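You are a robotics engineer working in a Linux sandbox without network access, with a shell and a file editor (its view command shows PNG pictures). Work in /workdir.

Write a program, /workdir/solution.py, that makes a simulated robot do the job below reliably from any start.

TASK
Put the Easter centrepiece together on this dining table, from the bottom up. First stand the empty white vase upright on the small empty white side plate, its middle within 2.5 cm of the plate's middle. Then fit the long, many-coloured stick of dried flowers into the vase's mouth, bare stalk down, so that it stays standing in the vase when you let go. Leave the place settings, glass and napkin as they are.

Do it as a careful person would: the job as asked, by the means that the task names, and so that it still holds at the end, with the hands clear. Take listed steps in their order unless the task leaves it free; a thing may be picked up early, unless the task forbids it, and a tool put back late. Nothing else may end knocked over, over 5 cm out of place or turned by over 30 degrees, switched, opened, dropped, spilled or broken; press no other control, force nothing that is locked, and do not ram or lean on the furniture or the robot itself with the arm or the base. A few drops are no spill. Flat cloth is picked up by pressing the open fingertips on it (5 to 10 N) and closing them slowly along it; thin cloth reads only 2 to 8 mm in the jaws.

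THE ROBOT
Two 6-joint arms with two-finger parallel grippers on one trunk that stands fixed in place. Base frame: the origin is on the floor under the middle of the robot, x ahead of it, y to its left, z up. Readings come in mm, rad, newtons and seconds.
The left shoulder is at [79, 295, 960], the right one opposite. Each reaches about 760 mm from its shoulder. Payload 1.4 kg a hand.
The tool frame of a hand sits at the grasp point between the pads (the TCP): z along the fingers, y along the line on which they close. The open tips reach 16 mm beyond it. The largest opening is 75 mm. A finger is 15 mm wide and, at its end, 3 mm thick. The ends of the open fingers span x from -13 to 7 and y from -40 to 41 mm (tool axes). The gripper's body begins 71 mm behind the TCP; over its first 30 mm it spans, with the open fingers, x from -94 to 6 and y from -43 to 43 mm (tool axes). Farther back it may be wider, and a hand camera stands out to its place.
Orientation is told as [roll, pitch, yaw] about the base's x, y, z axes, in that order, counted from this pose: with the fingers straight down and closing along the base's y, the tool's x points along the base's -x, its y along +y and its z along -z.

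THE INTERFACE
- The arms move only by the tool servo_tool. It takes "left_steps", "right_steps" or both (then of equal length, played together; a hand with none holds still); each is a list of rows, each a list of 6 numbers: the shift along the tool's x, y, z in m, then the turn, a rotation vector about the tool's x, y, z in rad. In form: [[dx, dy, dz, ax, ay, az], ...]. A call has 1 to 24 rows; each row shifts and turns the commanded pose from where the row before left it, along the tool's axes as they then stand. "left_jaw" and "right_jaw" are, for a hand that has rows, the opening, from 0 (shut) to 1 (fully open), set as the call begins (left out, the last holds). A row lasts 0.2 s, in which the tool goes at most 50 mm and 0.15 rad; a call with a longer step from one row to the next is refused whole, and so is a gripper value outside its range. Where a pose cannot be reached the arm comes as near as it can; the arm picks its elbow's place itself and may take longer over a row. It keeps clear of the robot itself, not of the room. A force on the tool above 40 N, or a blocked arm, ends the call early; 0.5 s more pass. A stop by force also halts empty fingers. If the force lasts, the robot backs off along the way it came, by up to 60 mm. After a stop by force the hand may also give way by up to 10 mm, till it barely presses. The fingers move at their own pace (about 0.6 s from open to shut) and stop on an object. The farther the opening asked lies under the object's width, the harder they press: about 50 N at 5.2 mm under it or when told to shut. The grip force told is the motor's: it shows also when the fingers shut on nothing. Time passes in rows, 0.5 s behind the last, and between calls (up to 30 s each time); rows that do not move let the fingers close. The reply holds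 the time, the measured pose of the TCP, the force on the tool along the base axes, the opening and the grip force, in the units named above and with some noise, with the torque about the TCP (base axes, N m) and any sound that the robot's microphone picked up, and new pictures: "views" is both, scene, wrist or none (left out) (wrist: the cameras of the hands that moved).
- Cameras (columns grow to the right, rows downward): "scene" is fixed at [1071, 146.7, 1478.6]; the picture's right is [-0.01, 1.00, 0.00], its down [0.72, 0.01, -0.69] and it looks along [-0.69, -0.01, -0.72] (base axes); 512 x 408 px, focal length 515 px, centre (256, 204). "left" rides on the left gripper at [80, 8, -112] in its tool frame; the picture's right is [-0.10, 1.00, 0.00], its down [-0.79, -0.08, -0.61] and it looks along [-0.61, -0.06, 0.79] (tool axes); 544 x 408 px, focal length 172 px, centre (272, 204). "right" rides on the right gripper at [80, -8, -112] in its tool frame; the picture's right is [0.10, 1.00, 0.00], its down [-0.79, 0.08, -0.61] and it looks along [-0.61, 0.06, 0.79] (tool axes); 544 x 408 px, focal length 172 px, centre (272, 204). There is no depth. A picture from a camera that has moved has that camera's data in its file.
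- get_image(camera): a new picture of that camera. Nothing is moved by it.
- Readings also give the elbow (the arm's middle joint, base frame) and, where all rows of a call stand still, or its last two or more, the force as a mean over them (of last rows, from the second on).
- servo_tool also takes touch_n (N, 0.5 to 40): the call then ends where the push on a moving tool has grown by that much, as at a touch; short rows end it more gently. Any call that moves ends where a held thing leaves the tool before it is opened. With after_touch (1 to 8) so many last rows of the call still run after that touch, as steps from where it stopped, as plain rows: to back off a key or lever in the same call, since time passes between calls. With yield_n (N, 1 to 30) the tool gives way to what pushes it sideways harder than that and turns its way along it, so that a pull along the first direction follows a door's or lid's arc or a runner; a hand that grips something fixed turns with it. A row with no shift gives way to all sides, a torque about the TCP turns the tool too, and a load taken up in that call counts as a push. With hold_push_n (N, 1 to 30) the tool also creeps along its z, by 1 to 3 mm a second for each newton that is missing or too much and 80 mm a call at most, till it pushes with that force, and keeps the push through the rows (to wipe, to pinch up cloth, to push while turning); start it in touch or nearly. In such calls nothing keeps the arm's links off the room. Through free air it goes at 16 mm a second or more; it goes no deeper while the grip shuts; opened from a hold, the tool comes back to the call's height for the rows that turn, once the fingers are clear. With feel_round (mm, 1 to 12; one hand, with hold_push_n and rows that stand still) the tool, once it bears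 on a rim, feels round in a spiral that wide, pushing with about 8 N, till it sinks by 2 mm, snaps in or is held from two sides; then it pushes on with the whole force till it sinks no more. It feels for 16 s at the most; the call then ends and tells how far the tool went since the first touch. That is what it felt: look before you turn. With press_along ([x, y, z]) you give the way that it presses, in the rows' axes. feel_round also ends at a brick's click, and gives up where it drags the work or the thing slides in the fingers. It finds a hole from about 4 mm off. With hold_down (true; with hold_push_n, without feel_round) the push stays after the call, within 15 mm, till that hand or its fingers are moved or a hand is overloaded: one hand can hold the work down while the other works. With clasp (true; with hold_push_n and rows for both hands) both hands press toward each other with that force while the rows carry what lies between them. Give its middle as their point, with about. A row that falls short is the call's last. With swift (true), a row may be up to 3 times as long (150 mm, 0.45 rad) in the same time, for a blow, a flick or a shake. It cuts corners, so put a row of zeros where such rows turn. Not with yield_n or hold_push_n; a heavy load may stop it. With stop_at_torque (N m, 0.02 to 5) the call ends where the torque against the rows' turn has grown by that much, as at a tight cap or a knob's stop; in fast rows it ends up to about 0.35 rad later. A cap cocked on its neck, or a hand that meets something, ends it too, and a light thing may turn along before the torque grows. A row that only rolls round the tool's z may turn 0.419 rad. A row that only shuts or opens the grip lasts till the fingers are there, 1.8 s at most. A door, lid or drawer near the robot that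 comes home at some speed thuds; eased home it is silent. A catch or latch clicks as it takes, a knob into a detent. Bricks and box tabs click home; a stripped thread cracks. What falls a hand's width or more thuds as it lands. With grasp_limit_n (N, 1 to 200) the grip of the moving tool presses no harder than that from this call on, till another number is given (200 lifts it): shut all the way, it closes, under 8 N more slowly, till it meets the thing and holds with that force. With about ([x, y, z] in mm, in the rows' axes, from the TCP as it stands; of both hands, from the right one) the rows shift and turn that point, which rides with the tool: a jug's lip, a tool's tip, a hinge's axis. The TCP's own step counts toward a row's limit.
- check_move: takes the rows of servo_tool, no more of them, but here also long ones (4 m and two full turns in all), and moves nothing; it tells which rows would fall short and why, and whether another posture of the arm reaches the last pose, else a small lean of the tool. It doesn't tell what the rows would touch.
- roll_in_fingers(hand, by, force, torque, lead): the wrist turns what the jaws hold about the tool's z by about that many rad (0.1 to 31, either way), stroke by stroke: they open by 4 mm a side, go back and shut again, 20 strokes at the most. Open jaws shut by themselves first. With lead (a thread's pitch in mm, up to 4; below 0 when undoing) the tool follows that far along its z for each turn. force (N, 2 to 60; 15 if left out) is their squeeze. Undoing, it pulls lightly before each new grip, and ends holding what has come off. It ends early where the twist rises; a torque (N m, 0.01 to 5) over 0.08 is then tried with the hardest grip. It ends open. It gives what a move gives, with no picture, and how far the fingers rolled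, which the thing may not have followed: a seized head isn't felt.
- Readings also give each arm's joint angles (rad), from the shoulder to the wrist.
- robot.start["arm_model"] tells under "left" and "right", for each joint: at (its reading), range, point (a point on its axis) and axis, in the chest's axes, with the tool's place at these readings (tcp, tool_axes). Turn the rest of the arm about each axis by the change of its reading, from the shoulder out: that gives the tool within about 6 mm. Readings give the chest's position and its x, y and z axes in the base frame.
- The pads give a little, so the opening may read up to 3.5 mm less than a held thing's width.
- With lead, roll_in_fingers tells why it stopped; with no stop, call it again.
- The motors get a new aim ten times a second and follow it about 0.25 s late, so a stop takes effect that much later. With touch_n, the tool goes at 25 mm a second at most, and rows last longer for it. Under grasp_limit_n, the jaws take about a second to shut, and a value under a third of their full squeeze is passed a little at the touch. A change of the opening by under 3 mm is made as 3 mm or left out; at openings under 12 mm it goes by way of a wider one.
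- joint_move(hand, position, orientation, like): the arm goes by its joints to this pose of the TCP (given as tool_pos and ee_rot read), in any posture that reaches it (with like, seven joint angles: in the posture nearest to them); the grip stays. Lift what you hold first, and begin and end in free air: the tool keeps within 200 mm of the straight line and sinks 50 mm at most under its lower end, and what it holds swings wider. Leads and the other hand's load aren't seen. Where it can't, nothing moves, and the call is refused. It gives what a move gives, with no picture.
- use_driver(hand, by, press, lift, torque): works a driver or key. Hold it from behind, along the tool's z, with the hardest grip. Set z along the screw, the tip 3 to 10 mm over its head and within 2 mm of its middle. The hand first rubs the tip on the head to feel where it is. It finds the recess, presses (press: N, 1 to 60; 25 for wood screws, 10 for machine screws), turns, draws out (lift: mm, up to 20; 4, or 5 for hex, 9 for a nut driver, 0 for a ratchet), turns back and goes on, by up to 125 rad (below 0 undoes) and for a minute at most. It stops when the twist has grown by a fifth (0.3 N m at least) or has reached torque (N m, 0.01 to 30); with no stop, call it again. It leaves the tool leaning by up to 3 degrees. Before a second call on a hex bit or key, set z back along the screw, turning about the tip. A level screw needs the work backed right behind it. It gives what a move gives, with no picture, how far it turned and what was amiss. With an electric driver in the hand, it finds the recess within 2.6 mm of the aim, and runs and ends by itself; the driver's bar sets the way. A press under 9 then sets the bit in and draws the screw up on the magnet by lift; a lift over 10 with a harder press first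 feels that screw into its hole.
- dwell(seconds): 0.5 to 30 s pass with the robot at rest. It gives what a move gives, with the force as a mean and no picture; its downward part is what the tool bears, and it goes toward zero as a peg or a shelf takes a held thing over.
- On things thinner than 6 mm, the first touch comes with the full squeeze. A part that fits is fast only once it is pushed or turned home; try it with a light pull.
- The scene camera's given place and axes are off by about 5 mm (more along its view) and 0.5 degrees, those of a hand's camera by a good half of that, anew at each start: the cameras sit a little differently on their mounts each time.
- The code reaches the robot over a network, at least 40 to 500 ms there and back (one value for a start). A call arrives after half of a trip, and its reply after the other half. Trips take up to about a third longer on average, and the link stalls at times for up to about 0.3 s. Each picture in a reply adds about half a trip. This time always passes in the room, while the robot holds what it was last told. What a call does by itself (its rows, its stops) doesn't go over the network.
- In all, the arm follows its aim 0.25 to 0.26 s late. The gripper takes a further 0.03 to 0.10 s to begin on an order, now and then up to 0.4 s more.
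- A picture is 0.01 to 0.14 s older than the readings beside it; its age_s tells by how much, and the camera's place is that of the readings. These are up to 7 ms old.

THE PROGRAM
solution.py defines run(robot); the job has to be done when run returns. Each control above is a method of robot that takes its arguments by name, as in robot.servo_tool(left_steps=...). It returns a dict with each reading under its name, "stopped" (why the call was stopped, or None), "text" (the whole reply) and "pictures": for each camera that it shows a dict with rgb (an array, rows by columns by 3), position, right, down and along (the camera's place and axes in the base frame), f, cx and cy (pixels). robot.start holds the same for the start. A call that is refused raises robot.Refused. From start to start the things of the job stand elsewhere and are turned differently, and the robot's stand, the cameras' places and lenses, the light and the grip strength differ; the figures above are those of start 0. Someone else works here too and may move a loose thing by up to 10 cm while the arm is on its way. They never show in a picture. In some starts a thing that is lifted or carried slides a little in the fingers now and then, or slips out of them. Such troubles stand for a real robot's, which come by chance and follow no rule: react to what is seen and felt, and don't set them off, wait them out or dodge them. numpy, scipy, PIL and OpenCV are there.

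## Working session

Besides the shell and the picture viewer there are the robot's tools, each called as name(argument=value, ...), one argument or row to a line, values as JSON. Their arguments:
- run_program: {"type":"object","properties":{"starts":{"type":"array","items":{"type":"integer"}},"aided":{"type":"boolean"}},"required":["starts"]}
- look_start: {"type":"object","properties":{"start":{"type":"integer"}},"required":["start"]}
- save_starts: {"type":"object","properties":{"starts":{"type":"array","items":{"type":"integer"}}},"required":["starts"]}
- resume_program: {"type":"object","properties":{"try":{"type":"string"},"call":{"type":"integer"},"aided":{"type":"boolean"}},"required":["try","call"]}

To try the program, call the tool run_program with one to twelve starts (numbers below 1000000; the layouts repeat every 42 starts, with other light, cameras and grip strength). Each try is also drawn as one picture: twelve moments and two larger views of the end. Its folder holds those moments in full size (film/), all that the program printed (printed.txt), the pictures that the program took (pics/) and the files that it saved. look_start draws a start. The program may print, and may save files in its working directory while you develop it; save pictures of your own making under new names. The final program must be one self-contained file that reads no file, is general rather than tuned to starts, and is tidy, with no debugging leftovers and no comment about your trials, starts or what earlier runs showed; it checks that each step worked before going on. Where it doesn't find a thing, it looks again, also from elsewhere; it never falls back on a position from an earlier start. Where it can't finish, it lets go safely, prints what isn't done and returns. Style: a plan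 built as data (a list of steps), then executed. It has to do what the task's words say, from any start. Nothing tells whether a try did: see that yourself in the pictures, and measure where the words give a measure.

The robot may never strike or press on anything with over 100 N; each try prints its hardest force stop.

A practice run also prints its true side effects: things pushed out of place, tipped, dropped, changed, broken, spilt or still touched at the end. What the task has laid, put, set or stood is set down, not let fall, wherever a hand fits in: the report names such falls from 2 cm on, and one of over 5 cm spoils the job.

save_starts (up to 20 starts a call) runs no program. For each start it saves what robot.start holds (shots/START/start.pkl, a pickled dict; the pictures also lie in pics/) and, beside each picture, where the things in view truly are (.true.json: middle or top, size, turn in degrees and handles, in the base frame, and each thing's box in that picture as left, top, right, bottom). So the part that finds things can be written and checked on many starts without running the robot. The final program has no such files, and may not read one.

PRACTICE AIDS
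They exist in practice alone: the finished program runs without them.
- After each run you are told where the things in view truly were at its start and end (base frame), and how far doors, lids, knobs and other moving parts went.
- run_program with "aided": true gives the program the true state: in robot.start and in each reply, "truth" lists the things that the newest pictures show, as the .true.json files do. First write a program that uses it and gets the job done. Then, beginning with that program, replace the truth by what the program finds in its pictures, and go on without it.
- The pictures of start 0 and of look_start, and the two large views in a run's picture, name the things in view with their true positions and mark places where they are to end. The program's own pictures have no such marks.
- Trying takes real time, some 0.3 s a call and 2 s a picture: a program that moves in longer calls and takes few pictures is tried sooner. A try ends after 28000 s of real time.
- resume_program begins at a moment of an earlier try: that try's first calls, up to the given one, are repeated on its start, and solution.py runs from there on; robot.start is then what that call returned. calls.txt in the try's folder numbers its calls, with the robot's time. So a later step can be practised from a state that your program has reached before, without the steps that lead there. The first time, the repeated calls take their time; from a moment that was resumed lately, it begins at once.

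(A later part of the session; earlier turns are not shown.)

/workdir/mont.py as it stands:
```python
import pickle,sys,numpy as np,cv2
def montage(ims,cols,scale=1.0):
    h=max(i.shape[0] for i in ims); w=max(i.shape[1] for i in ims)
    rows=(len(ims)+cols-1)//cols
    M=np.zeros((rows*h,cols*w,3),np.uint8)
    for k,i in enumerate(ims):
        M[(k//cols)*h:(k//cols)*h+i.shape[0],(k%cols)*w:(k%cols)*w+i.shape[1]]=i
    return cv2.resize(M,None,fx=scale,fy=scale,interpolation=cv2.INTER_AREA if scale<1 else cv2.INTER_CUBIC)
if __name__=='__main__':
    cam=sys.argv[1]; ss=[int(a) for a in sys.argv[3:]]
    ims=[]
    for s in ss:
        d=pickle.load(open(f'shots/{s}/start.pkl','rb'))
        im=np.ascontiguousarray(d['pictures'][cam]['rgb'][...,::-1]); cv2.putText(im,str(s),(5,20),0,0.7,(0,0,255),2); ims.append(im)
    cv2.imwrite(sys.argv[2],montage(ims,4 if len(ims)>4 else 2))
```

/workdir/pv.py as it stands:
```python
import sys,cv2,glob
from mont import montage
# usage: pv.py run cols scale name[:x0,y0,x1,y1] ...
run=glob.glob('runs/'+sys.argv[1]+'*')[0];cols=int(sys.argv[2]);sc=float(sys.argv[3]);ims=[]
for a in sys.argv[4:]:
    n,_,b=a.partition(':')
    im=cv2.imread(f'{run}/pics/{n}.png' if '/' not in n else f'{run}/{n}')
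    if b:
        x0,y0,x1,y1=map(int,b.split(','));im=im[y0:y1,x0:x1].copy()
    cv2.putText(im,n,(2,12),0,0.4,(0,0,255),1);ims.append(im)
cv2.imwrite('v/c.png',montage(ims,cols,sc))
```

run_program(
  starts=[0,2,6,30],
  aided=true,
)

```text
start 0: the program ran to its end; ended at 154 s after 49 calls; force stops 0; side effects: none; picture: runs/012_start0/film.png
truly, at the start (base frame, mm): vase middle [671.0, 272.0, 820.0], turned 140.0 degrees; side plate middle [453.0, -28.0, 768.0], turned 135.0 degrees; dried flower palm middle [394.0, 47.0, 775.0], turned -135.0 degrees; tall glass middle [317.0, 111.0, 828.0], turned 135.0 degrees; folded daffodil napkin middle [338.0, 80.0, 837.0], turned -133.0 degrees; boiled egg half middle [360.0, 344.0, 777.0], turned 39.0 degrees; soup plate middle [346.0, 357.0, 784.0], turned 126.0 degrees; soup spoon middle [171.0, 258.0, 766.0], turned -42.0 degrees; glass charger plate middle [346.0, 361.0, 770.0], turned -154.0 degrees; sausage slice middle [351.0, 388.0, 773.0], turned 135.0 degrees; fork middle [455.0, 534.0, 766.0], turned -48.0 degrees; fork middle [647.0, -226.0, 766.0], turned 137.0 degrees
truly, at the end (base frame, mm): vase middle [455.0, -31.0, 824.0], turned 108.0 degrees; side plate middle [453.0, -28.0, 768.0], turned 135.0 degrees; dried flower palm middle [454.0, -81.0, 930.0], turned -92.0 degrees; vase top [455.0, -31.0, 770.0], turned 108.0 degrees; boiled egg half middle [360.0, 344.0, 777.0], turned 39.0 degrees; soup plate middle [346.0, 357.0, 784.0], turned 126.0 degrees; glass charger plate middle [346.0, 361.0, 770.0], turned -154.0 degrees; sausage slice middle [351.0, 388.0, 773.0], turned 135.0 degrees; tall glass middle [317.0, 111.0, 828.0], turned 135.0 degrees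; folded daffodil napkin middle [335.0, 83.0, 837.0], turned -133.0 degrees; fork middle [455.0, 534.0, 766.0], turned -48.0 degrees; soup spoon middle [171.0, 258.0, 766.0], turned -42.0 degrees; fork middle [647.0, -226.0, 766.0], turned 137.0 degrees; tall glass middle [753.0, 540.0, 828.0], turned 135.0 degrees; folded daffodil napkin middle [782.0, 520.0, 837.0], turned -140.0 degrees

start 2: the program ran to its end; ended at 344 s after 98 calls; force stops 0; side effects: easter palm on the floor; picture: runs/012_start2/film.png
truly, at the start (base frame, mm): vase middle [691.0, 288.0, 820.0], turned 146.0 degrees; side plate middle [488.0, 7.0, 768.0], turned 135.0 degrees; dried flower palm middle [429.0, 82.0, 775.0], turned -135.0 degrees; tall glass middle [352.0, 146.0, 828.0], turned 135.0 degrees; folded daffodil napkin middle [374.0, 115.0, 837.0], turned -133.0 degrees; soup spoon middle [206.0, 294.0, 766.0], turned -42.0 degrees; boiled egg half middle [395.0, 380.0, 777.0], turned 39.0 degrees; soup plate middle [382.0, 393.0, 784.0], turned 126.0 degrees; glass charger plate middle [382.0, 396.0, 770.0], turned -154.0 degrees; sausage slice middle [386.0, 424.0, 773.0], turned 135.0 degrees; fork middle [490.0, 569.0, 766.0], turned -48.0 degrees
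truly, at the end (base frame, mm): vase middle [485.0, -9.0, 830.0], turned 133.0 degrees; side plate middle [488.0, 7.0, 768.0], turned 135.0 degrees; vase top [484.0, -16.0, 776.0], turned 133.0 degrees; boiled egg half middle [395.0, 380.0, 777.0], turned 39.0 degrees; soup plate middle [382.0, 393.0, 784.0], turned 126.0 degrees; glass charger plate middle [382.0, 396.0, 770.0], turned -154.0 degrees; sausage slice middle [386.0, 424.0, 773.0], turned 135.0 degrees; tall glass middle [352.0, 146.0, 828.0], turned 135.0 degrees; folded daffodil napkin middle [374.0, 115.0, 837.0], turned -133.0 degrees; soup spoon middle [206.0, 294.0, 766.0], turned -42.0 degrees; fork middle [490.0, 569.0, 766.0], turned -48.0 degrees; fork middle [685.0, -192.0, 766.0], turned 137.0 degrees
Setback: the vase is no longer where it was
Setback: not in sight: stick
Setback: not in sight: stick
Setback: not in sight: stick
Setback: not in sight: stick
Setback: not in sight: stick
Setback: not in sight: stick
Setback: not in sight: stick
Setback: not in sight: stick
Setback: not in sight: stick
Setback: not in sight: stick
Setback: not in sight: stick
Setback: not in sight: stick
Setback: not in sight: stick
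Setback: not in sight: stick
Not done: stand the flower stick in the vase

start 6: the program ran to its end; ended at 509 s after 196 calls; force stops 0; side effects: easter palm broken; picture: runs/012_start6/film.png
truly, at the start (base frame, mm): vase middle [726.0, 18.0, 820.0], turned -8.0 degrees; side plate middle [350.0, -40.0, 768.0], turned 90.0 degrees; dried flower palm middle [362.0, 55.0, 775.0], turned -180.0 degrees; tall glass middle [352.0, 155.0, 828.0], turned 90.0 degrees; folded daffodil napkin middle [346.0, 117.0, 837.0], turned -178.0 degrees; soup spoon middle [353.0, 362.0, 766.0], turned -87.0 degrees; fork middle [348.0, -317.0, 766.0], turned 92.0 degrees; boiled egg half middle [548.0, 289.0, 777.0], turned -6.0 degrees; soup plate middle [547.0, 308.0, 784.0], turned 81.0 degrees; soup plate middle [552.0, -270.0, 784.0], turned -115.0 degrees; glass charger plate middle [550.0, -270.0, 770.0], turned 73.0 degrees; boiled egg half middle [549.0, -291.0, 777.0], turned -2.0 degrees; glass charger plate middle [550.0, 310.0, 770.0], turned 161.0 degrees; sausage slice middle [572.0, -252.0, 773.0], turned 90.0 degrees; sausage slice middle [573.0, 327.0, 773.0], turned 90.0 degrees
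truly, at the end (base frame, mm): vase middle [354.0, -41.0, 824.0], turned -53.0 degrees; side plate middle [351.0, -39.0, 768.0], turned 88.0 degrees; dried flower palm middle [403.0, 58.0, 776.0], turned 178.0 degrees; soup spoon middle [353.0, 362.0, 766.0], turned -87.0 degrees; fork middle [348.0, -317.0, 766.0], turned 92.0 degrees; tall glass middle [352.0, 155.0, 828.0], turned 90.0 degrees; soup plate middle [547.0, 308.0, 784.0], turned 81.0 degrees; boiled egg half middle [548.0, 289.0, 777.0], turned -6.0 degrees; glass charger plate middle [550.0, 310.0, 770.0], turned 161.0 degrees; folded daffodil napkin middle [346.0, 117.0, 837.0], turned -178.0 degrees; sausage slice middle [573.0, 327.0, 773.0], turned 90.0 degrees; boiled egg half middle [549.0, -291.0, 777.0], turned -2.0 degrees; soup plate middle [552.0, -270.0, 784.0], turned -115.0 degrees; glass charger plate middle [550.0, -270.0, 770.0], turned 73.0 degrees; sausage slice middle [572.0, -252.0, 773.0], turned 90.0 degrees; fork middle [749.0, 356.0, 766.0], turned -93.0 degrees
Setback: the fingers did not get around the vase
Setback: the fingers missed the stick
Setback: the stick is no longer where it was
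Setback: the stick is no longer where it was
Setback: the stick is no longer where it was
Setback: the stick is no longer where it was
Setback: the stick is no longer where it was
Setback: the stick is no longer where it was
Setback: the stick is no longer where it was
Setback: the stick is no longer where it was
Setback: the stick is no longer where it was
Setback: the stick is no longer where it was
Setback: the stick is no longer where it was
Setback: the stick is no longer where it was
Not done: stand the flower stick in the vase

start 30: the program ran to its end; ended at 135 s after 48 calls; force stops 0; side effects: none; picture: runs/012_start30/film.png
truly, at the start (base frame, mm): vase middle [781.0, 228.0, 820.0], turned -137.0 degrees; side plate middle [559.0, -64.0, 768.0], turned 135.0 degrees; dried flower palm middle [500.0, 12.0, 775.0], turned -135.0 degrees; soup spoon middle [277.0, 223.0, 766.0], turned -42.0 degrees; tall glass middle [423.0, 76.0, 828.0], turned 135.0 degrees; soup plate middle [452.0, 322.0, 784.0], turned 126.0 degrees; boiled egg half middle [466.0, 309.0, 777.0], turned 39.0 degrees; folded daffodil napkin middle [444.0, 45.0, 837.0], turned -133.0 degrees; glass charger plate middle [453.0, 325.0, 770.0], turned -154.0 degrees; sausage slice middle [457.0, 353.0, 773.0], turned 135.0 degrees; fork middle [561.0, 498.0, 766.0], turned -48.0 degrees
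truly, at the end (base frame, mm): vase middle [780.0, 228.0, 820.0], turned -137.0 degrees; side plate middle [559.0, -64.0, 768.0], turned 135.0 degrees; dried flower palm middle [500.0, 12.0, 775.0], turned -135.0 degrees; vase top [780.0, 228.0, 766.0], turned -137.0 degrees; boiled egg half middle [466.0, 309.0, 777.0], turned 39.0 degrees; soup plate middle [452.0, 322.0, 784.0], turned 126.0 degrees; sausage slice middle [457.0, 353.0, 773.0], turned 135.0 degrees; glass charger plate middle [453.0, 325.0, 770.0], turned -154.0 degrees; fork middle [561.0, 498.0, 766.0], turned -48.0 degrees; tall glass middle [423.0, 76.0, 828.0], turned 135.0 degrees; folded daffodil napkin middle [444.0, 45.0, 837.0], turned -133.0 degrees; fork middle [753.0, -262.0, 766.0], turned 137.0 degrees; soup spoon middle [277.0, 223.0, 766.0], turned -42.0 degrees; tall glass middle [859.0, 504.0, 828.0], turned 135.0 degrees
Setback: no hand can take the vase to the plate
Setback: no hand can take the vase to the plate
Setback: no hand can take the vase to the plate
Setback: no hand can take the vase to the plate
Setback: no hand can take the vase to the plate
Setback: no hand can take the vase to the plate
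Setback: no hand can take the vase to the plate
Setback: no hand can take the vase to the plate
Setback: the fingers did not get around the vase
Setback: no hand can take the vase to the plate
Setback: no hand can take the vase to the plate
Setback: no hand can take the vase to the plate
Setback: no hand can take the vase to the plate
Setback: no hand can take the vase to the plate
Setback: no hand can take the vase to the plate
Setback: no hand can take the vase to the plate
Not done: stand the vase on the side plate
Not done: stand the flower stick in the vase
```

```bash
cd /workdir; grep -v "^       \[" runs/012_start2/dev.txt | cut -c1-250 | head -34
```

```text
#1 t=1 look 1.7s {'plate': 0.93, 'vase': 0.79, 'stick': 0.76} plate [493, 5, 768] err [5, -2, 0] | stick [433, 82, 776] err [4, 0, 0] | vase [696, 291, 820] err [5, 3, 0]
#4 t=15 look 2.2s {'plate': 0.67, 'vase': 0.44, 'stick': 0.44} plate [496, 7, 768] err [8, 0, 0] | stick [435, 82, 776] err [6, 0, 0] | vase [700, 290, 820] err [9, 2, 0]
#4 t=15 survey [405, 98] 140 0.47 [0.28] [374.0, 115.0, 837.0] [[460, 400, 1037], [386, -238, 934]]
#6 t=24 look 1.9s {'plate': 0.64, 'vase': 0.55, 'stick': 0.51} plate [495, 6, 768] err [7, -1, 0] | stick [432, 82, 776] err [3, 0, 0] | vase [699, 234, 820] err [6, -1, 0]
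   SETBACK the vase is no longer where it was
#7 t=28 back_out 0.0s left tcp [673, 244, 955] miss [1, -1, 0] q [-0.09, 0.94, 0.72, 0.7, -0.05, -0.05] w 45.0 g 0.0 F [-9.0, 1.6, -1.2]
#8 t=29 look 2.3s {'plate': 0.65, 'vase': 0.6, 'stick': 0.51} plate [494, 6, 768] err [6, -1, 0] | stick [432, 82, 776] err [3, 0, 0] | vase [698, 233, 820] err [5, -2, 0]
#10 t=38 look 2.1s {'plate': 0.7, 'vase': 0.64, 'stick': 0.66} plate [493, 5, 768] err [5, -2, 0] | stick [432, 81, 776] err [3, -1, 0] | vase [699, 235, 820] err [6, 0, 0]
#10 t=38 survey [405, 98] 140 0.47 [0.28] [374.0, 115.0, 837.0] [[519, 403, 1039], [384, -240, 935]]
#12 t=46 look 2.0s {'plate': 0.65, 'vase': 0.59, 'stick': 0.51} plate [493, 5, 768] err [5, -2, 0] | stick [431, 81, 776] err [2, -1, 0] | vase [698, 233, 820] err [5, -2, 0]
#14 t=51 look 2.0s {'plate': 0.64, 'vase': 0.46, 'stick': 0.51} plate [492, 4, 768] err [4, -3, 0] | stick [430, 81, 776] err [1, -1, 0] | vase [697, 232, 820] err [4, -3, 0]
#18 t=59 approach 4.2s left tcp [692, 183, 866] miss [1, 0, 3] q [-0.19, 1.1, 0.76, 0.49, -0.04, -0.04] w 45.0 g 0.1 F [10.9, -1.0, 0.5]
       hold [78, 50, 68] [-0.71, 0.0, -0.71]
#19 t=62 close_on 0.0s left tcp [694, 190, 867] miss [2, 7, 4] q [-0.18, 1.1, 0.76, 0.49, -0.02, -0.05] w 5.0 g 58.1 F [4.2, 0.2, 1.7]
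#21 t=66 lift_vase 0.0s left tcp [687, 183, 899] miss [-5, 0, -5] q [-0.19, 1.11, 0.6, 0.67, -0.03, -0.04] w 4.6 g 58.2 F [-9.9, 2.6, -5.2]
#25 t=75 look 1.4s {'plate': 0.45, 'stick': 0.36} plate [492, 5, 768] err [4, -2, 0] | stick [430, 82, 776] err [1, 0, 0]
       held 0.24 [82, 43, 69] [-0.71, 0.03, -0.7] axis [0.02, 0.02, 1.0] [486, 1, 857] err [15, 19, -1] 4 [794.0, 923.0]
#25 t=75 carry_vase 1.8s left tcp [473, -42, 904] miss [-2, 0, -1] q [-0.74, 0.59, 1.51, 0.27, 0.18, 0.19] w 4.5 g 57.9 F [4.4, -3.3, -4.2]
#31 t=87 release 0.0s left tcp [482, -42, 876] miss [4, -2, 9] q [-0.74, 0.64, 1.58, 0.12, 0.22, 0.16] w 44.5 g 0.1 F [-0.2, -0.4, 3.3]
#33 t=90 set_vase_down 0.0s left tcp [450, -25, 960] miss [-3, 2, -4] q [-0.76, 0.44, 1.51, 0.43, 0.21, 0.18] w 44.5 g 0.0 F [0.6, 0.3, -4.1]
#34 t=91 look 2.2s {'plate': 0.43, 'vase': 0.28, 'stick': 0.38} plate [491, 5, 768] err [3, -2, 0] | stick [430, 83, 776] err [1, 1, 0] | vase [490, -5, 824] err [5, 4, -6]
#36 t=100 look 2.1s {'plate': 0.49, 'vase': 0.28, 'stick': 0.35} plate [492, 4, 768] err [4, -3, 0] | stick [432, 81, 776] err [3, -1, 0] | vase [494, -6, 824] err [9, 3, -6]
#36 t=100 survey [405, 98] 140 0.47 [0.28] [374.0, 115.0, 837.0] [[304, 323, 918], [384, -240, 932]]
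#36 t=100 draw_stick_free 0.1s
#39 t=114 look 2.1s {'plate': 0.42, 'vase': 0.28, 'stick': 0.38} plate [496, 7, 768] err [8, 0, 0] | stick [436, 87, 776] err [7, 5, 0] | vase [496, -4, 824] err [11, 5, -6]
#41 t=118 look 2.1s {'plate': 0.47, 'vase': 0.34, 'stick': 0.41} plate [496, 8, 768] err [8, 1, 0] | stick [437, 87, 776] err [8, 5, 0] | vase [497, -4, 824] err [12, 5, -6]
#43 t=124 approach 4.4s left tcp [358, 8, 778] miss [0, -2, -1] q [-0.94, 0.85, 1.51, 0.8, 0.17, -1.42] w 52.0 g 0.4 F [-0.8, -1.1, 1.7]
       hold [285, 0, 53] [-0.98, 0.0, -0.17]
#44 t=128 close_on 0.0s left tcp [357, 10, 777] miss [-2, 0, -1] q [-0.94, 0.85, 1.51, 0.81, 0.17, -1.43] w 27.9 g 2.8 F [-2.4, 1.9, 2.4]
#47 t=134 look 0.9s {'plate': 0.49, 'vase': 0.34} plate [495, 10, 768] err [7, 3, 0] | vase [496, -2, 824] err [11, 7, -6]
       held 0.07 [287, -4, 57] [-0.98, 0.0, -0.18] axis [-0.72, -0.7, 0.0] [437, 92, 932] err [27, 19, 62] 37 [750.0, 990.0]
#47 t=134 lift_stick 5.6s left tcp [357, 11, 938] miss [-1, 2, 0] q [-0.93, 0.66, 1.18, 1.34, 0.17, -1.44] w 25.1 g 6.8 F [0.1, -2.1, -1.2]
#50 t=145 look 0.9s {'plate': 0.46, 'vase': 0.34} plate [496, 8, 768] err [8, 1, 0] | vase [494, -3, 824] err [9, 6, -6]
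       held 0.12 [279, -15, 76] [-0.97, 0.03, -0.24] axis [-0.05, -0.14, 0.99] [486, -45, 1098] err [-9, 45, -2] 115 [930.0, 1270.0]
```

View /workdir/runs/012_start2/film.png

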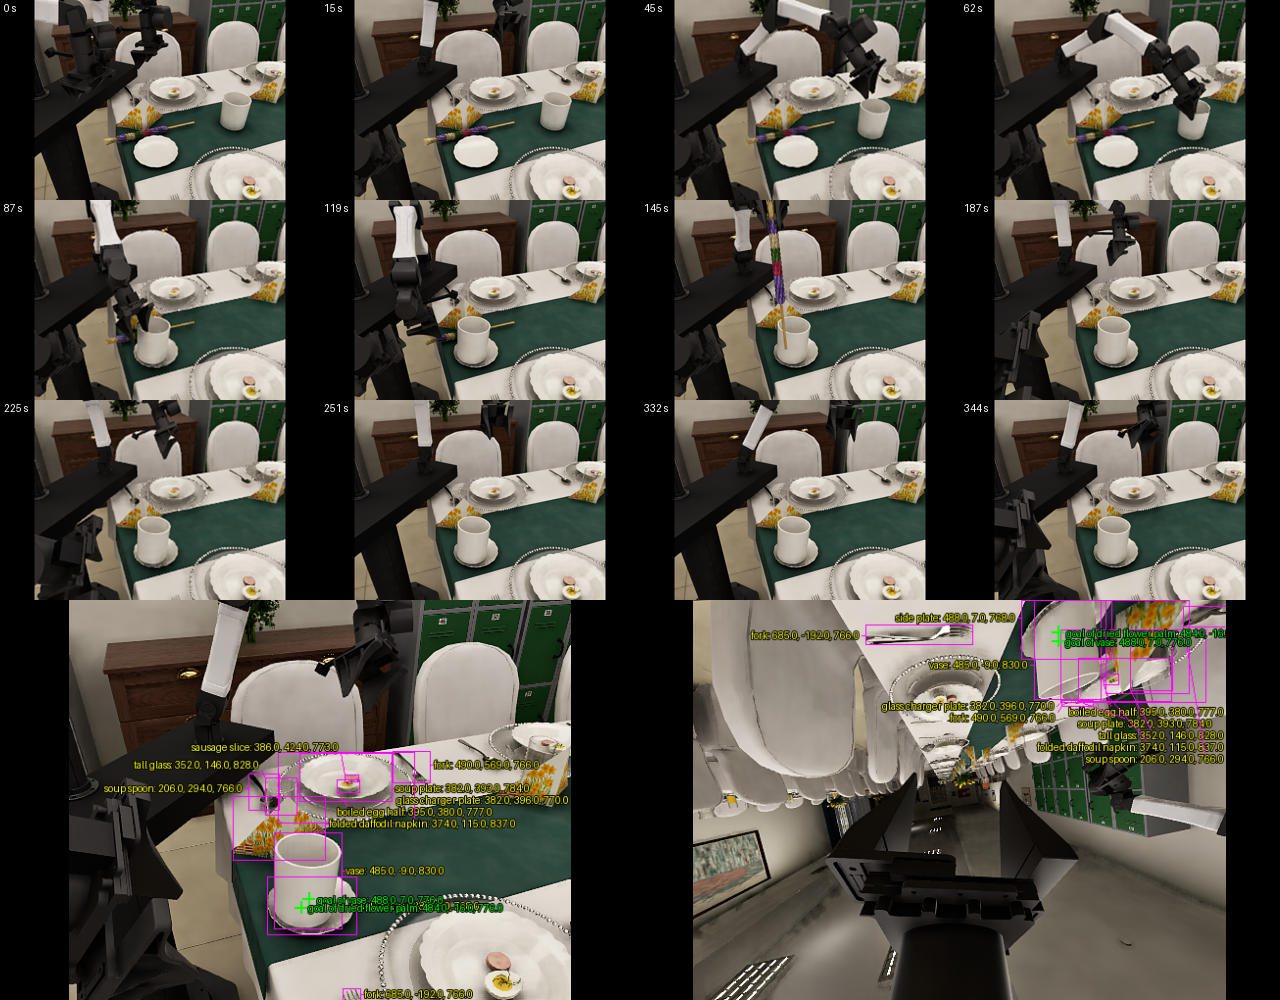

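```bash
cd /workdir && ls runs/012_start2/pics | grep scene.png | head -16 | tr '\n' ' '; grep -v "^       \[" runs/012_start0/dev.txt | cut -c1-250
```

```text
000_scene.png 001_scene.png 006_scene.png 009_scene.png 011_scene.png 014_scene.png 017_scene.png 019_scene.png 033_scene.png 044_scene.png 047_scene.png 051_scene.png 053_scene.png 060_scene.png 064_scene.png 071_scene.png #1 t=1 look 1.6s {'plate': 0.81, 'vase': 0.7, 'stick': 0.78} plate [445, -30, 768] err [-8, -2, 0] | stick [384, 45, 776] err [-10, -2, 0] | vase [663, 272, 820] err [-8, 0, 0]
#4 t=15 look 2.2s {'plate': 0.65, 'vase': 0.53, 'stick': 0.49} plate [447, -30, 768] err [-6, -2, 0] | stick [387, 46, 776] err [-7, -1, 0] | vase [666, 271, 820] err [-5, -1, 0]
#4 t=15 survey [356, 58] 136 0.38 [0.24] [338.0, 80.0, 837.0] [[407, 354, 1024], [362, -270, 925]]
#6 t=25 look 2.0s {'plate': 0.65, 'vase': 0.58, 'stick': 0.52} plate [447, -30, 768] err [-6, -2, 0] | stick [386, 46, 776] err [-8, -1, 0] | vase [666, 271, 820] err [-5, -1, 0]
#8 t=30 look 1.8s {'plate': 0.66, 'vase': 0.58, 'stick': 0.52} plate [447, -30, 768] err [-6, -2, 0] | stick [386, 46, 776] err [-8, -1, 0] | vase [666, 272, 820] err [-5, 0, 0]
#10 t=36 approach 4.0s left tcp [669, 222, 862] miss [0, 1, 0] q [-0.14, 1.0, 0.94, 0.47, 0.06, 0.07] w 44.9 g 0.1 F [0.6, -0.2, 2.0]
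       hold [73, 50, 72] [-0.67, 0.0, -0.74]
#11 t=38 close_on 0.0s left tcp [670, 226, 861] miss [1, 4, -1] q [-0.14, 1.01, 0.94, 0.46, 0.07, 0.07] w 10.5 g 49.8 F [-7.1, 1.4, -0.2]
#13 t=43 lift_vase 0.0s left tcp [667, 225, 898] miss [-3, 3, -6] q [-0.14, 1.01, 0.78, 0.65, 0.07, 0.07] w 10.5 g 50.3 F [-3.1, 0.2, -6.2]
#17 t=54 look 1.4s {'plate': 0.53, 'stick': 0.41} plate [448, -30, 768] err [-5, -2, 0] | stick [386, 47, 776] err [-8, 0, 0]
       held 0.42 [66, 45, 78] [-0.68, 0.01, -0.73] axis [0.03, -0.0, 1.0] [454, -38, 860] err [-4, -2, 4] 0 [796.0, 917.0]
#17 t=54 carry_vase 1.7s left tcp [430, -78, 903] miss [-1, 0, -2] q [-0.85, 0.62, 1.44, 0.4, 0.26, 0.3] w 10.5 g 50.0 F [4.1, -3.8, -4.4]
#21 t=65 release 0.0s left tcp [423, -73, 870] miss [-1, -3, 7] q [-0.86, 0.61, 1.6, 0.21, 0.29, 0.3] w 45.6 g 0.2 F [-0.5, 1.3, 0.0]
#23 t=68 set_vase_down 0.0s left tcp [399, -58, 959] miss [0, 1, -2] q [-0.88, 0.43, 1.51, 0.51, 0.3, 0.32] w 45.6 g 0.0 F [3.4, -3.5, -0.9]
#24 t=69 look 2.4s {'plate': 0.53, 'vase': 0.51, 'stick': 0.39} plate [448, -30, 768] err [-5, -2, 0] | stick [384, 47, 776] err [-10, 0, 0] | vase [448, -33, 824] err [-7, -2, 0]
#26 t=79 look 2.1s {'plate': 0.48, 'vase': 0.49, 'stick': 0.45} plate [447, -30, 768] err [-6, -2, 0] | stick [384, 47, 776] err [-10, 0, 0] | vase [447, -33, 824] err [-8, -2, 0]
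#26 t=79 survey [356, 58] 136 0.38 [0.24] [338.0, 80.0, 837.0] [[292, 295, 923], [361, -271, 925]]
#26 t=79 draw_stick_free 0.0s
#29 t=92 look 2.0s {'plate': 0.48, 'vase': 0.49, 'stick': 0.47} plate [443, -30, 768] err [-10, -2, 0] | stick [382, 47, 776] err [-12, 0, 0] | vase [446, -33, 824] err [-9, -2, 0]
#31 t=97 look 2.1s {'plate': 0.54, 'vase': 0.55, 'stick': 0.51} plate [445, -30, 768] err [-8, -2, 0] | stick [383, 47, 776] err [-11, 0, 0] | vase [446, -33, 824] err [-9, -2, 0]
#33 t=103 approach 4.3s left tcp [304, -31, 780] miss [0, 0, 2] q [-1.1, 0.84, 1.5, 0.86, 0.16, -1.26] w 51.9 g 0.1 F [-1.7, 0.1, 4.7]
       hold [285, 0, 53] [-0.98, 0.0, -0.17]
#34 t=107 close_on 0.0s left tcp [301, -27, 780] miss [-3, 3, 2] q [-1.1, 0.84, 1.5, 0.87, 0.17, -1.26] w 25.7 g 7.2 F [0.2, -2.6, 4.5]
#37 t=113 look 0.9s {'plate': 0.53, 'vase': 0.55} plate [444, -30, 768] err [-9, -2, 0] | vase [446, -33, 824] err [-9, -2, 0]
       held 0.33 [285, -7, 55] [-0.98, 0.02, -0.18] axis [-0.7, -0.71, 0.01] [383, 49, 932] err [-9, 1, 2] 0 [914.0, 946.0]
#37 t=113 lift_stick 5.5s left tcp [306, -32, 936] miss [2, 0, -1] q [-1.09, 0.67, 1.15, 1.37, 0.16, -1.27] w 25.4 g 6.6 F [0.6, -0.4, -2.4]
#40 t=125 look 0.9s {'plate': 0.51, 'vase': 0.54} plate [445, -31, 768] err [-8, -3, 0] | vase [446, -34, 824] err [-9, -3, 0]
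       held 0.19 [284, -10, 53] [-0.99, 0.02, -0.17] axis [0.02, -0.22, 0.97] [445, -65, 1096] err [-5, -2, 5] 79 [911.0, 1270.0]
#40 t=125 raise_stick_over_vase 1.4s left tcp [449, -84, 1205] miss [2, 1, -4] q [-0.71, 0.43, 0.83, 0.69, -0.28, -0.24] w 25.4 g 6.7 F [-1.1, 0.5, 1.0]
#44 t=138 release 0.0s left tcp [449, -131, 1036] miss [2, -4, 4] q [-0.83, 0.51, 1.29, 0.33, -0.1, -0.35] w 74.9 g 0.0 F [1.1, -0.6, 1.4]
#45 t=142 stand_stick_in_vase 0.0s left tcp [403, -67, 1081] miss [1, -1, 0] q [-0.81, 0.21, 1.5, 0.44, -0.11, -0.36] w 74.9 g 0.1 F [4.6, -5.0, 2.8]
#46 t=143 look 1.8s {'plate': 0.51, 'vase': 0.51, 'stick': 0.19} plate [445, -31, 768] err [-8, -3, 0] | vase [446, -34, 824] err [-9, -3, 0]
#49 t=154 look 1.7s {'plate': 0.55, 'vase': 0.56, 'stick': 0.24} plate [444, -31, 768] err [-9, -3, 0] | stick [447, -82, 928] err [-7, -1, -2] | vase [446, -34, 824] err [-9, -3, 0]
#49 t=154 survey [356, 58] 136 0.38 [0.24] [335.0, 83.0, 837.0] [[472, 279, 969], [292, -318, 930]]
```

```bash
cd /workdir && grep -v "^       \[" runs/012_start6/dev.txt | cut -c1-250 | head -56; echo; grep -v "^       \[" runs/012_start30/dev.txt | cut -c1-250 | grep -B6 -A3 "did not get"; head -5 runs/012_start30/dev.txt | cut -c1-250
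```

```text
#1 t=1 look 1.6s {'plate': 0.85, 'vase': 0.79, 'stick': 0.73} plate [361, -45, 768] err [11, -5, 0] | stick [369, 49, 776] err [7, -6, 0] | vase [731, 12, 820] err [5, -6, 0]
#4 t=14 look 2.1s {'plate': 0.38, 'vase': 0.37, 'stick': 0.27} plate [345, -45, 768] err [-5, -5, 0] | stick [355, 49, 776] err [-7, -6, 0] | vase [721, 15, 820] err [-5, -3, 0]
#4 t=14 survey [343, 77] 94 0.47 [0.3] [346.0, 117.0, 837.0] [[479, 287, 961], [301, -289, 940]]
#6 t=23 look 2.0s {'plate': 0.48, 'vase': 0.53, 'stick': 0.43} plate [346, -48, 768] err [-4, -8, 0] | stick [356, 50, 776] err [-6, -5, 0] | vase [721, 15, 820] err [-5, -3, 0]
#8 t=27 look 1.9s {'plate': 0.48, 'vase': 0.46, 'stick': 0.46} plate [346, -48, 768] err [-4, -8, 0] | stick [357, 50, 776] err [-5, -5, 0] | vase [721, 15, 820] err [-5, -3, 0]
   SETBACK the fingers did not get around the vase
#15 t=39 back_out 0.0s left tcp [685, -17, 968] miss [1, 0, -3] q [-0.47, 0.96, 0.89, 0.14, -0.06, -0.04] w 45.0 g 0.1 F [15.2, -6.9, 1.1]
#16 t=40 look 2.5s {'plate': 0.46, 'vase': 0.54, 'stick': 0.45} plate [346, -48, 768] err [-4, -8, 0] | stick [356, 51, 776] err [-6, -4, 0] | vase [718, 11, 820] err [-6, -3, 0]
#18 t=48 look 2.1s {'plate': 0.65, 'vase': 0.61, 'stick': 0.62} plate [346, -45, 768] err [-4, -5, 0] | stick [356, 49, 776] err [-6, -6, 0] | vase [719, 11, 820] err [-5, -3, 0]
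#18 t=48 survey [343, 77] 94 0.47 [0.3] [346.0, 117.0, 837.0] [[504, 288, 947], [303, -291, 942]]
#20 t=56 look 1.9s {'plate': 0.46, 'vase': 0.55, 'stick': 0.44} plate [346, -50, 768] err [-4, -10, 0] | stick [356, 47, 776] err [-6, -8, 0] | vase [720, 10, 820] err [-4, -4, 0]
#22 t=60 look 2.0s {'plate': 0.47, 'vase': 0.56, 'stick': 0.46} plate [346, -51, 768] err [-4, -11, 0] | stick [356, 47, 776] err [-6, -8, 0] | vase [721, 12, 820] err [-3, -2, 0]
#26 t=67 approach 4.1s left tcp [706, -38, 871] miss [2, -1, 2] q [-0.49, 1.29, 0.6, 0.14, -0.06, -0.04] w 45.0 g 0.0 F [-9.9, 5.1, 0.6]
       hold [103, 50, 40] [-0.89, 0.0, -0.45]
#27 t=70 close_on 0.0s left tcp [711, -31, 873] miss [6, 6, 4] q [-0.47, 1.29, 0.6, 0.13, -0.05, -0.04] w 10.8 g 60.3 F [-0.6, 0.8, 1.5]
#29 t=74 lift_vase 0.0s left tcp [703, -30, 899] miss [0, 6, -13] q [-0.48, 1.31, 0.4, 0.36, -0.07, -0.04] w 9.0 g 60.4 F [7.0, -2.8, -4.5]
#33 t=85 look 1.5s {'plate': 0.36, 'stick': 0.34} plate [346, -51, 768] err [-4, -11, 0] | stick [357, 47, 776] err [-5, -8, 0]
       held 0.15 [104, 44, 55] [-0.85, 0.05, -0.53] axis [-0.01, 0.1, 1.0] [348, -59, 853] err [-32, 0, 9] 9 [774.0, 915.0]
#33 t=85 carry_vase 1.8s left tcp [312, -90, 911] miss [-1, 0, -1] q [-1.06, 0.21, 2.28, -0.44, 0.13, 0.07] w 3.9 g 60.0 F [3.3, -4.0, -5.3]
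#37 t=94 release 0.0s left tcp [309, -92, 879] miss [-2, -4, 3] q [-1.09, 0.31, 2.27, -0.45, 0.17, 0.05] w 45.6 g 0.2 F [-0.5, -0.6, 2.0]
#39 t=97 set_vase_down 0.0s left tcp [289, -63, 974] miss [-1, -1, 0] q [-1.11, -0.02, 2.18, -0.02, 0.19, 0.06] w 45.6 g 0.0 F [0.0, -1.3, -3.2]
#40 t=98 look 2.1s {'plate': 0.37, 'vase': 0.21, 'stick': 0.35} plate [347, -48, 768] err [-3, -9, 0] | stick [357, 47, 776] err [-5, -8, 0]
#42 t=106 look 2.5s {'plate': 0.41, 'vase': 0.27, 'stick': 0.42} plate [346, -48, 768] err [-4, -9, 0] | stick [357, 47, 776] err [-5, -8, 0] | vase [356, -61, 824] err [-16, -7, -8]
#42 t=106 survey [343, 77] 94 0.47 [0.3] [346.0, 117.0, 837.0] [[391, 321, 955], [302, -293, 940]]
#44 t=114 look 1.8s {'plate': 0.34, 'vase': 0.25, 'stick': 0.35} plate [341, -50, 768] err [-9, -11, 0] | stick [355, 46, 776] err [-7, -9, 0] | vase [354, -66, 824] err [-18, -12, -8]
#46 t=118 look 2.0s {'plate': 0.35, 'vase': 0.25, 'stick': 0.32} plate [342, -49, 768] err [-8, -10, 0] | stick [355, 46, 776] err [-7, -9, 0] | vase [352, -58, 824] err [-20, -4, -8]
#48 t=123 approach 4.0s left tcp [315, -93, 867] miss [-1, 0, 0] q [-1.05, 0.4, 1.95, 0.06, 0.08, 0.11] w 45.0 g 0.1 F [-0.2, 0.0, 3.7]
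       hold [73, 50, 72] [-0.67, 0.0, -0.74]
#49 t=126 close_on 0.0s left tcp [318, -94, 867] miss [1, 0, 1] q [-1.05, 0.4, 1.95, 0.06, 0.09, 0.1] w 9.9 g 59.9 F [-0.4, 1.2, 0.8]
#51 t=129 lift_vase 0.0s left tcp [316, -91, 904] miss [0, 1, -5] q [-1.05, 0.34, 1.86, 0.24, 0.09, 0.1] w 9.9 g 60.0 F [0.1, 1.6, -7.5]
#54 t=136 look 1.4s {'plate': 0.36, 'stick': 0.34} plate [342, -47, 768] err [-9, -8, 0] | stick [355, 46, 776] err [-7, -9, 0]
       held 0.25 [41, 60, 91] [-0.51, -0.04, -0.86] axis [-0.14, 0.13, 0.98] [363, -65, 866] err [-8, -8, -1] 10 [799.0, 936.0]
#57 t=144 look 1.5s {'plate': 0.42, 'stick': 0.36} plate [343, -47, 768] err [-8, -8, 0] | stick [354, 48, 776] err [-8, -7, 0]
       held 0.42 [41, 56, 92] [-0.49, 0.0, -0.87] axis [-0.0, 0.05, 1.0] [344, -51, 866] err [-8, -9, 1] 2 [802.0, 928.0]
#57 t=144 carry_vase 3.6s left tcp [294, -76, 907] miss [-1, 1, -1] q [-1.06, 0.34, 1.77, 0.48, 0.05, 0.13] w 9.6 g 59.6 F [2.5, -4.1, -4.3]
#63 t=155 release 0.0s left tcp [293, -76, 862] miss [0, -2, 1] q [-1.06, 0.43, 1.82, 0.37, 0.06, 0.13] w 44.7 g 0.1 F [0.3, 0.4, 3.0]
#65 t=157 set_vase_down 0.0s left tcp [282, -58, 958] miss [1, 0, -1] q [-1.07, 0.26, 1.65, 0.72, 0.07, 0.13] w 44.7 g 0.1 F [-0.2, 0.4, -2.2]
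#66 t=158 look 2.6s {'plate': 0.46, 'vase': 0.5, 'stick': 0.46} plate [342, -47, 768] err [-9, -8, 0] | stick [355, 47, 776] err [-7, -8, 0] | vase [344, -51, 824] err [-10, -10, 0]
#68 t=167 look 2.1s {'plate': 0.49, 'vase': 0.52, 'stick': 0.32} plate [341, -47, 768] err [-10, -8, 0] | stick [351, 47, 776] err [-11, -8, 0] | vase [344, -48, 824] err [-10, -7, 0]
#68 t=167 survey [343, 77] 94 0.47 [0.3] [346.0, 117.0, 837.0] [[302, 320, 954], [298, -291, 938]]
#70 t=175 look 2.1s {'plate': 0.43, 'vase': 0.49, 'stick': 0.32} plate [343, -48, 768] err [-8, -9, 0] | stick [355, 46, 776] err [-7, -9, 0] | vase [345, -51, 824] err [-9, -10, 0]
#72 t=180 look 2.1s {'plate': 0.41, 'vase': 0.5, 'stick': 0.3} plate [341, -50, 768] err [-10, -11, 0] | stick [352, 46, 776] err [-10, -9, 0] | vase [345, -50, 824] err [-9, -9, 0]
#76 t=186 approach 4.5s left tcp [504, 47, 781] miss [-1, -2, 3] q [-0.56, 0.92, 1.29, 0.63, 0.18, 0.54] w 51.6 g 0.0 F [0.4, -0.6, 5.5]
       hold [-23, 0, 12] [0.94, 0.0, -0.34]
#77 t=191 close_on 0.0s left tcp [507, 45, 781] miss [1, -3, 3] q [-0.56, 0.92, 1.3, 0.62, 0.18, 0.54] w 5.1 g 5.9 F [-0.2, -0.5, 4.9]
#81 t=198 release 0.0s left tcp [563, 58, 782] miss [-2, 9, 3] q [-0.48, 1.17, 0.8, 0.89, 0.17, 0.47] w 51.3 g 0.0 F [0.2, 0.9, 3.5]
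#84 t=201 look 2.1s {'plate': 0.41, 'vase': 0.45, 'stick': 0.29} plate [341, -50, 768] err [-10, -11, 0] | stick [393, 47, 776] err [-10, -6, 0] | vase [345, -49, 824] err [-9, -8, 0]
#86 t=210 look 2.2s {'plate': 0.43, 'vase': 0.53, 'stick': 0.23} plate [342, -51, 768] err [-9, -12, 0] | stick [395, 46, 776] err [-8, -7, 0] | vase [345, -50, 824] err [-9, -9, 0]
#88 t=214 look 2.0s {'plate': 0.42, 'vase': 0.52, 'stick': 0.22} plate [342, -51, 768] err [-9, -12, 0] | stick [393, 46, 776] err [-10, -7, 0] | vase [345, -50, 824] err [-9, -9, 0]
#92 t=220 approach 4.4s left tcp [543, 45, 786] miss [0, -1, 3] q [-0.5, 0.85, 1.46, 0.28, 0.1, 0.51] w 51.3 g 0.4 F [0.7, -1.4, 9.6]
       hold [-22, 0, 21] [0.87, 0.0, -0.5]
   SETBACK the fingers missed the stick
#97 t=232 back_out 0.0s left tcp [519, 45, 875] miss [-2, 0, -6] q [-0.52, 0.64, 1.45, 0.51, 0.09, 0.51] w 44.7 g 0.1 F [2.9, -0.1, -1.4]
#98 t=232 look 2.1s {'plate': 0.43, 'vase': 0.51, 'stick': 0.2} plate [341, -50, 768] err [-10, -11, 0] | vase [345, -49, 824] err [-9, -8, 0]
#100 t=240 look 2.0s {'plate': 0.55, 'vase': 0.67, 'stick': 0.31} plate [342, -47, 768] err [-9, -8, 0] | stick [393, 48, 776] err [-10, -10, 0] | vase [346, -48, 824] err [-8, -7, 0]
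#100 t=240 survey [343, 77] 94 0.47 [0.3] [346.0, 117.0, 837.0] [[416, 318, 942], [298, -291, 938]]

   SETBACK no hand can take the vase to the plate
#19 t=57 back_out 0.0s left tcp [507, 335, 1077] miss [0, 2, -2] q [0.31, 0.2, 1.53, 0.67, -0.93, -0.81] w 75.0 g 0.0 F [-2.6, -2.5, -2.1]
#20 t=58 look 2.5s {'plate': 0.72, 'vase': 0.66, 'stick': 0.63} plate [559, -68, 768] err [0, -4, 0] | stick [498, 7, 776] err [-2, -5, 0] | vase [783, 230, 820] err [2, 2, 0]
#20 t=58 survey [469, 20] 136 0.39 [0.2] [444.0, 45.0, 837.0] [[507, 336, 1077], [426, -316, 936]]
#22 t=68 look 2.0s {'plate': 0.63, 'vase': 0.5, 'stick': 0.5} plate [560, -68, 768] err [1, -4, 0] | stick [497, 7, 776] err [-3, -5, 0] | vase [783, 230, 820] err [2, 2, 0]
#24 t=73 look 2.0s {'plate': 0.62, 'vase': 0.45, 'stick': 0.5} plate [560, -68, 768] err [1, -4, 0] | stick [497, 7, 776] err [-3, -5, 0] | vase [783, 229, 820] err [2, 1, 0]
   SETBACK the fingers did not get around the vase
#31 t=86 back_out 0.0s left tcp [758, 277, 962] miss [-1, 0, -4] q [-0.13, 1.02, 0.9, -0.02, 0.39, 0.14] w 45.0 g 0.1 F [15.9, -1.5, -1.8]
#32 t=87 look 2.6s {'plate': 0.63, 'vase': 0.49, 'stick': 0.5} plate [563, -71, 768] err [4, -7, 0] | stick [501, 4, 776] err [1, -8, 0] | vase [785, 229, 820] err [5, 1, 0]
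#34 t=97 look 2.1s {'plate': 0.65, 'vase': 0.56, 'stick': 0.6} plate [564, -72, 768] err [5, -8, 0] | stick [502, 4, 776] err [2, -8, 0] | vase [786, 227, 820] err [6, -1, 0]
#1 t=1 look 1.5s {'plate': 0.91, 'vase': 0.81, 'stick': 0.75} plate [558, -62, 768] err [-1, 2, 0] | stick [497, 11, 776] err [-3, -1, 0] | vase [780, 235, 820] err [-1, 7, 0]
       [('sp', 0.93, 0.6), ('sv', 0.84, 0.7), ('ss', 0.77, 2.3), ('rp', 0.89, 0.9), ('rs', 0.4, 0.6)] L [0.0, 0.0, 0.0, 0.0, 0.0, 0.0] [0, 0, 0]
#4 t=15 look 1.8s {'plate': 0.71, 'vase': 0.52, 'stick': 0.62} plate [561, -68, 768] err [2, -4, 0] | stick [500, 7, 776] err [0, -5, 0] | vase [784, 228, 820] err [3, 0, 0]
       [('sp', 0.93, 0.6), ('sv', 0.84, 0.6), ('ss', 0.76, 2.2), ('rp', 0.9, 0.3), ('rv', 0.69, 0.8), ('rs', 0.76, 2.9), ('lp', 0.64, 1.2), ('lv', 0.66, 0.4), ('ls', 0.41, 3.0)] L [0.4, -1.7, -2.0, -0.1, -0.5, -2.7] [-3, 6, 3]
#4 t=15 survey [469, 20] 136 0.39 [0.2] [444.0, 45.0, 837.0] [[508, 330, 1076], [425, -313, 934]]
```

```bash
cd /workdir && grep -A1 "^#25\|^#14\|^#34" runs/012_start2/dev.txt | grep "^       \[" | cut -c1-250; ls runs/012_start6/pics | grep scene.png | head -12 | tr '\n' ' '; python3 pv.py 012_start2 3 1.0 019_scene 019_left 019_right 033_scene 033_left 033_right 060_scene 060_left 060_right
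```

```text
       [('sp', 0.94, 0.4), ('sv', 0.65, 1.0), ('ss', 0.75, 1.7), ('rp', 0.95, 0.6), ('rv', 0.61, 0.7), ('rs', 0.79, 1.8), ('lv', 0.6, 2.6)] L [0.1, -0.4, -0.1, -3.0, 1.1, 1.0] [-2, 9, 1]
       [('sp', 0.71, 0.4), ('ss', 0.42, 0.3), ('rp', 0.62, 0.9), ('rs', 0.71, 2.8)] L [0.1, -0.4, -0.1, -3.0, 1.1, 1.0] [-2, 9, 1]
       [('sp', 0.74, 0.4), ('sv', 0.59, 6.1), ('ss', 0.39, 0.5), ('rp', 0.61, 0.4), ('rv', 0.48, 3.5), ('rs', 0.78, 3.2)] L [0.1, -0.3, -0.1, -3.0, 1.2, 1.0] [-2, 9, 1]
000_scene.png 001_scene.png 005_scene.png 008_scene.png 010_scene.png 020_scene.png 023_scene.png 026_scene.png 028_scene.png 042_scene.png 051_scene.png 054_scene.png 
```

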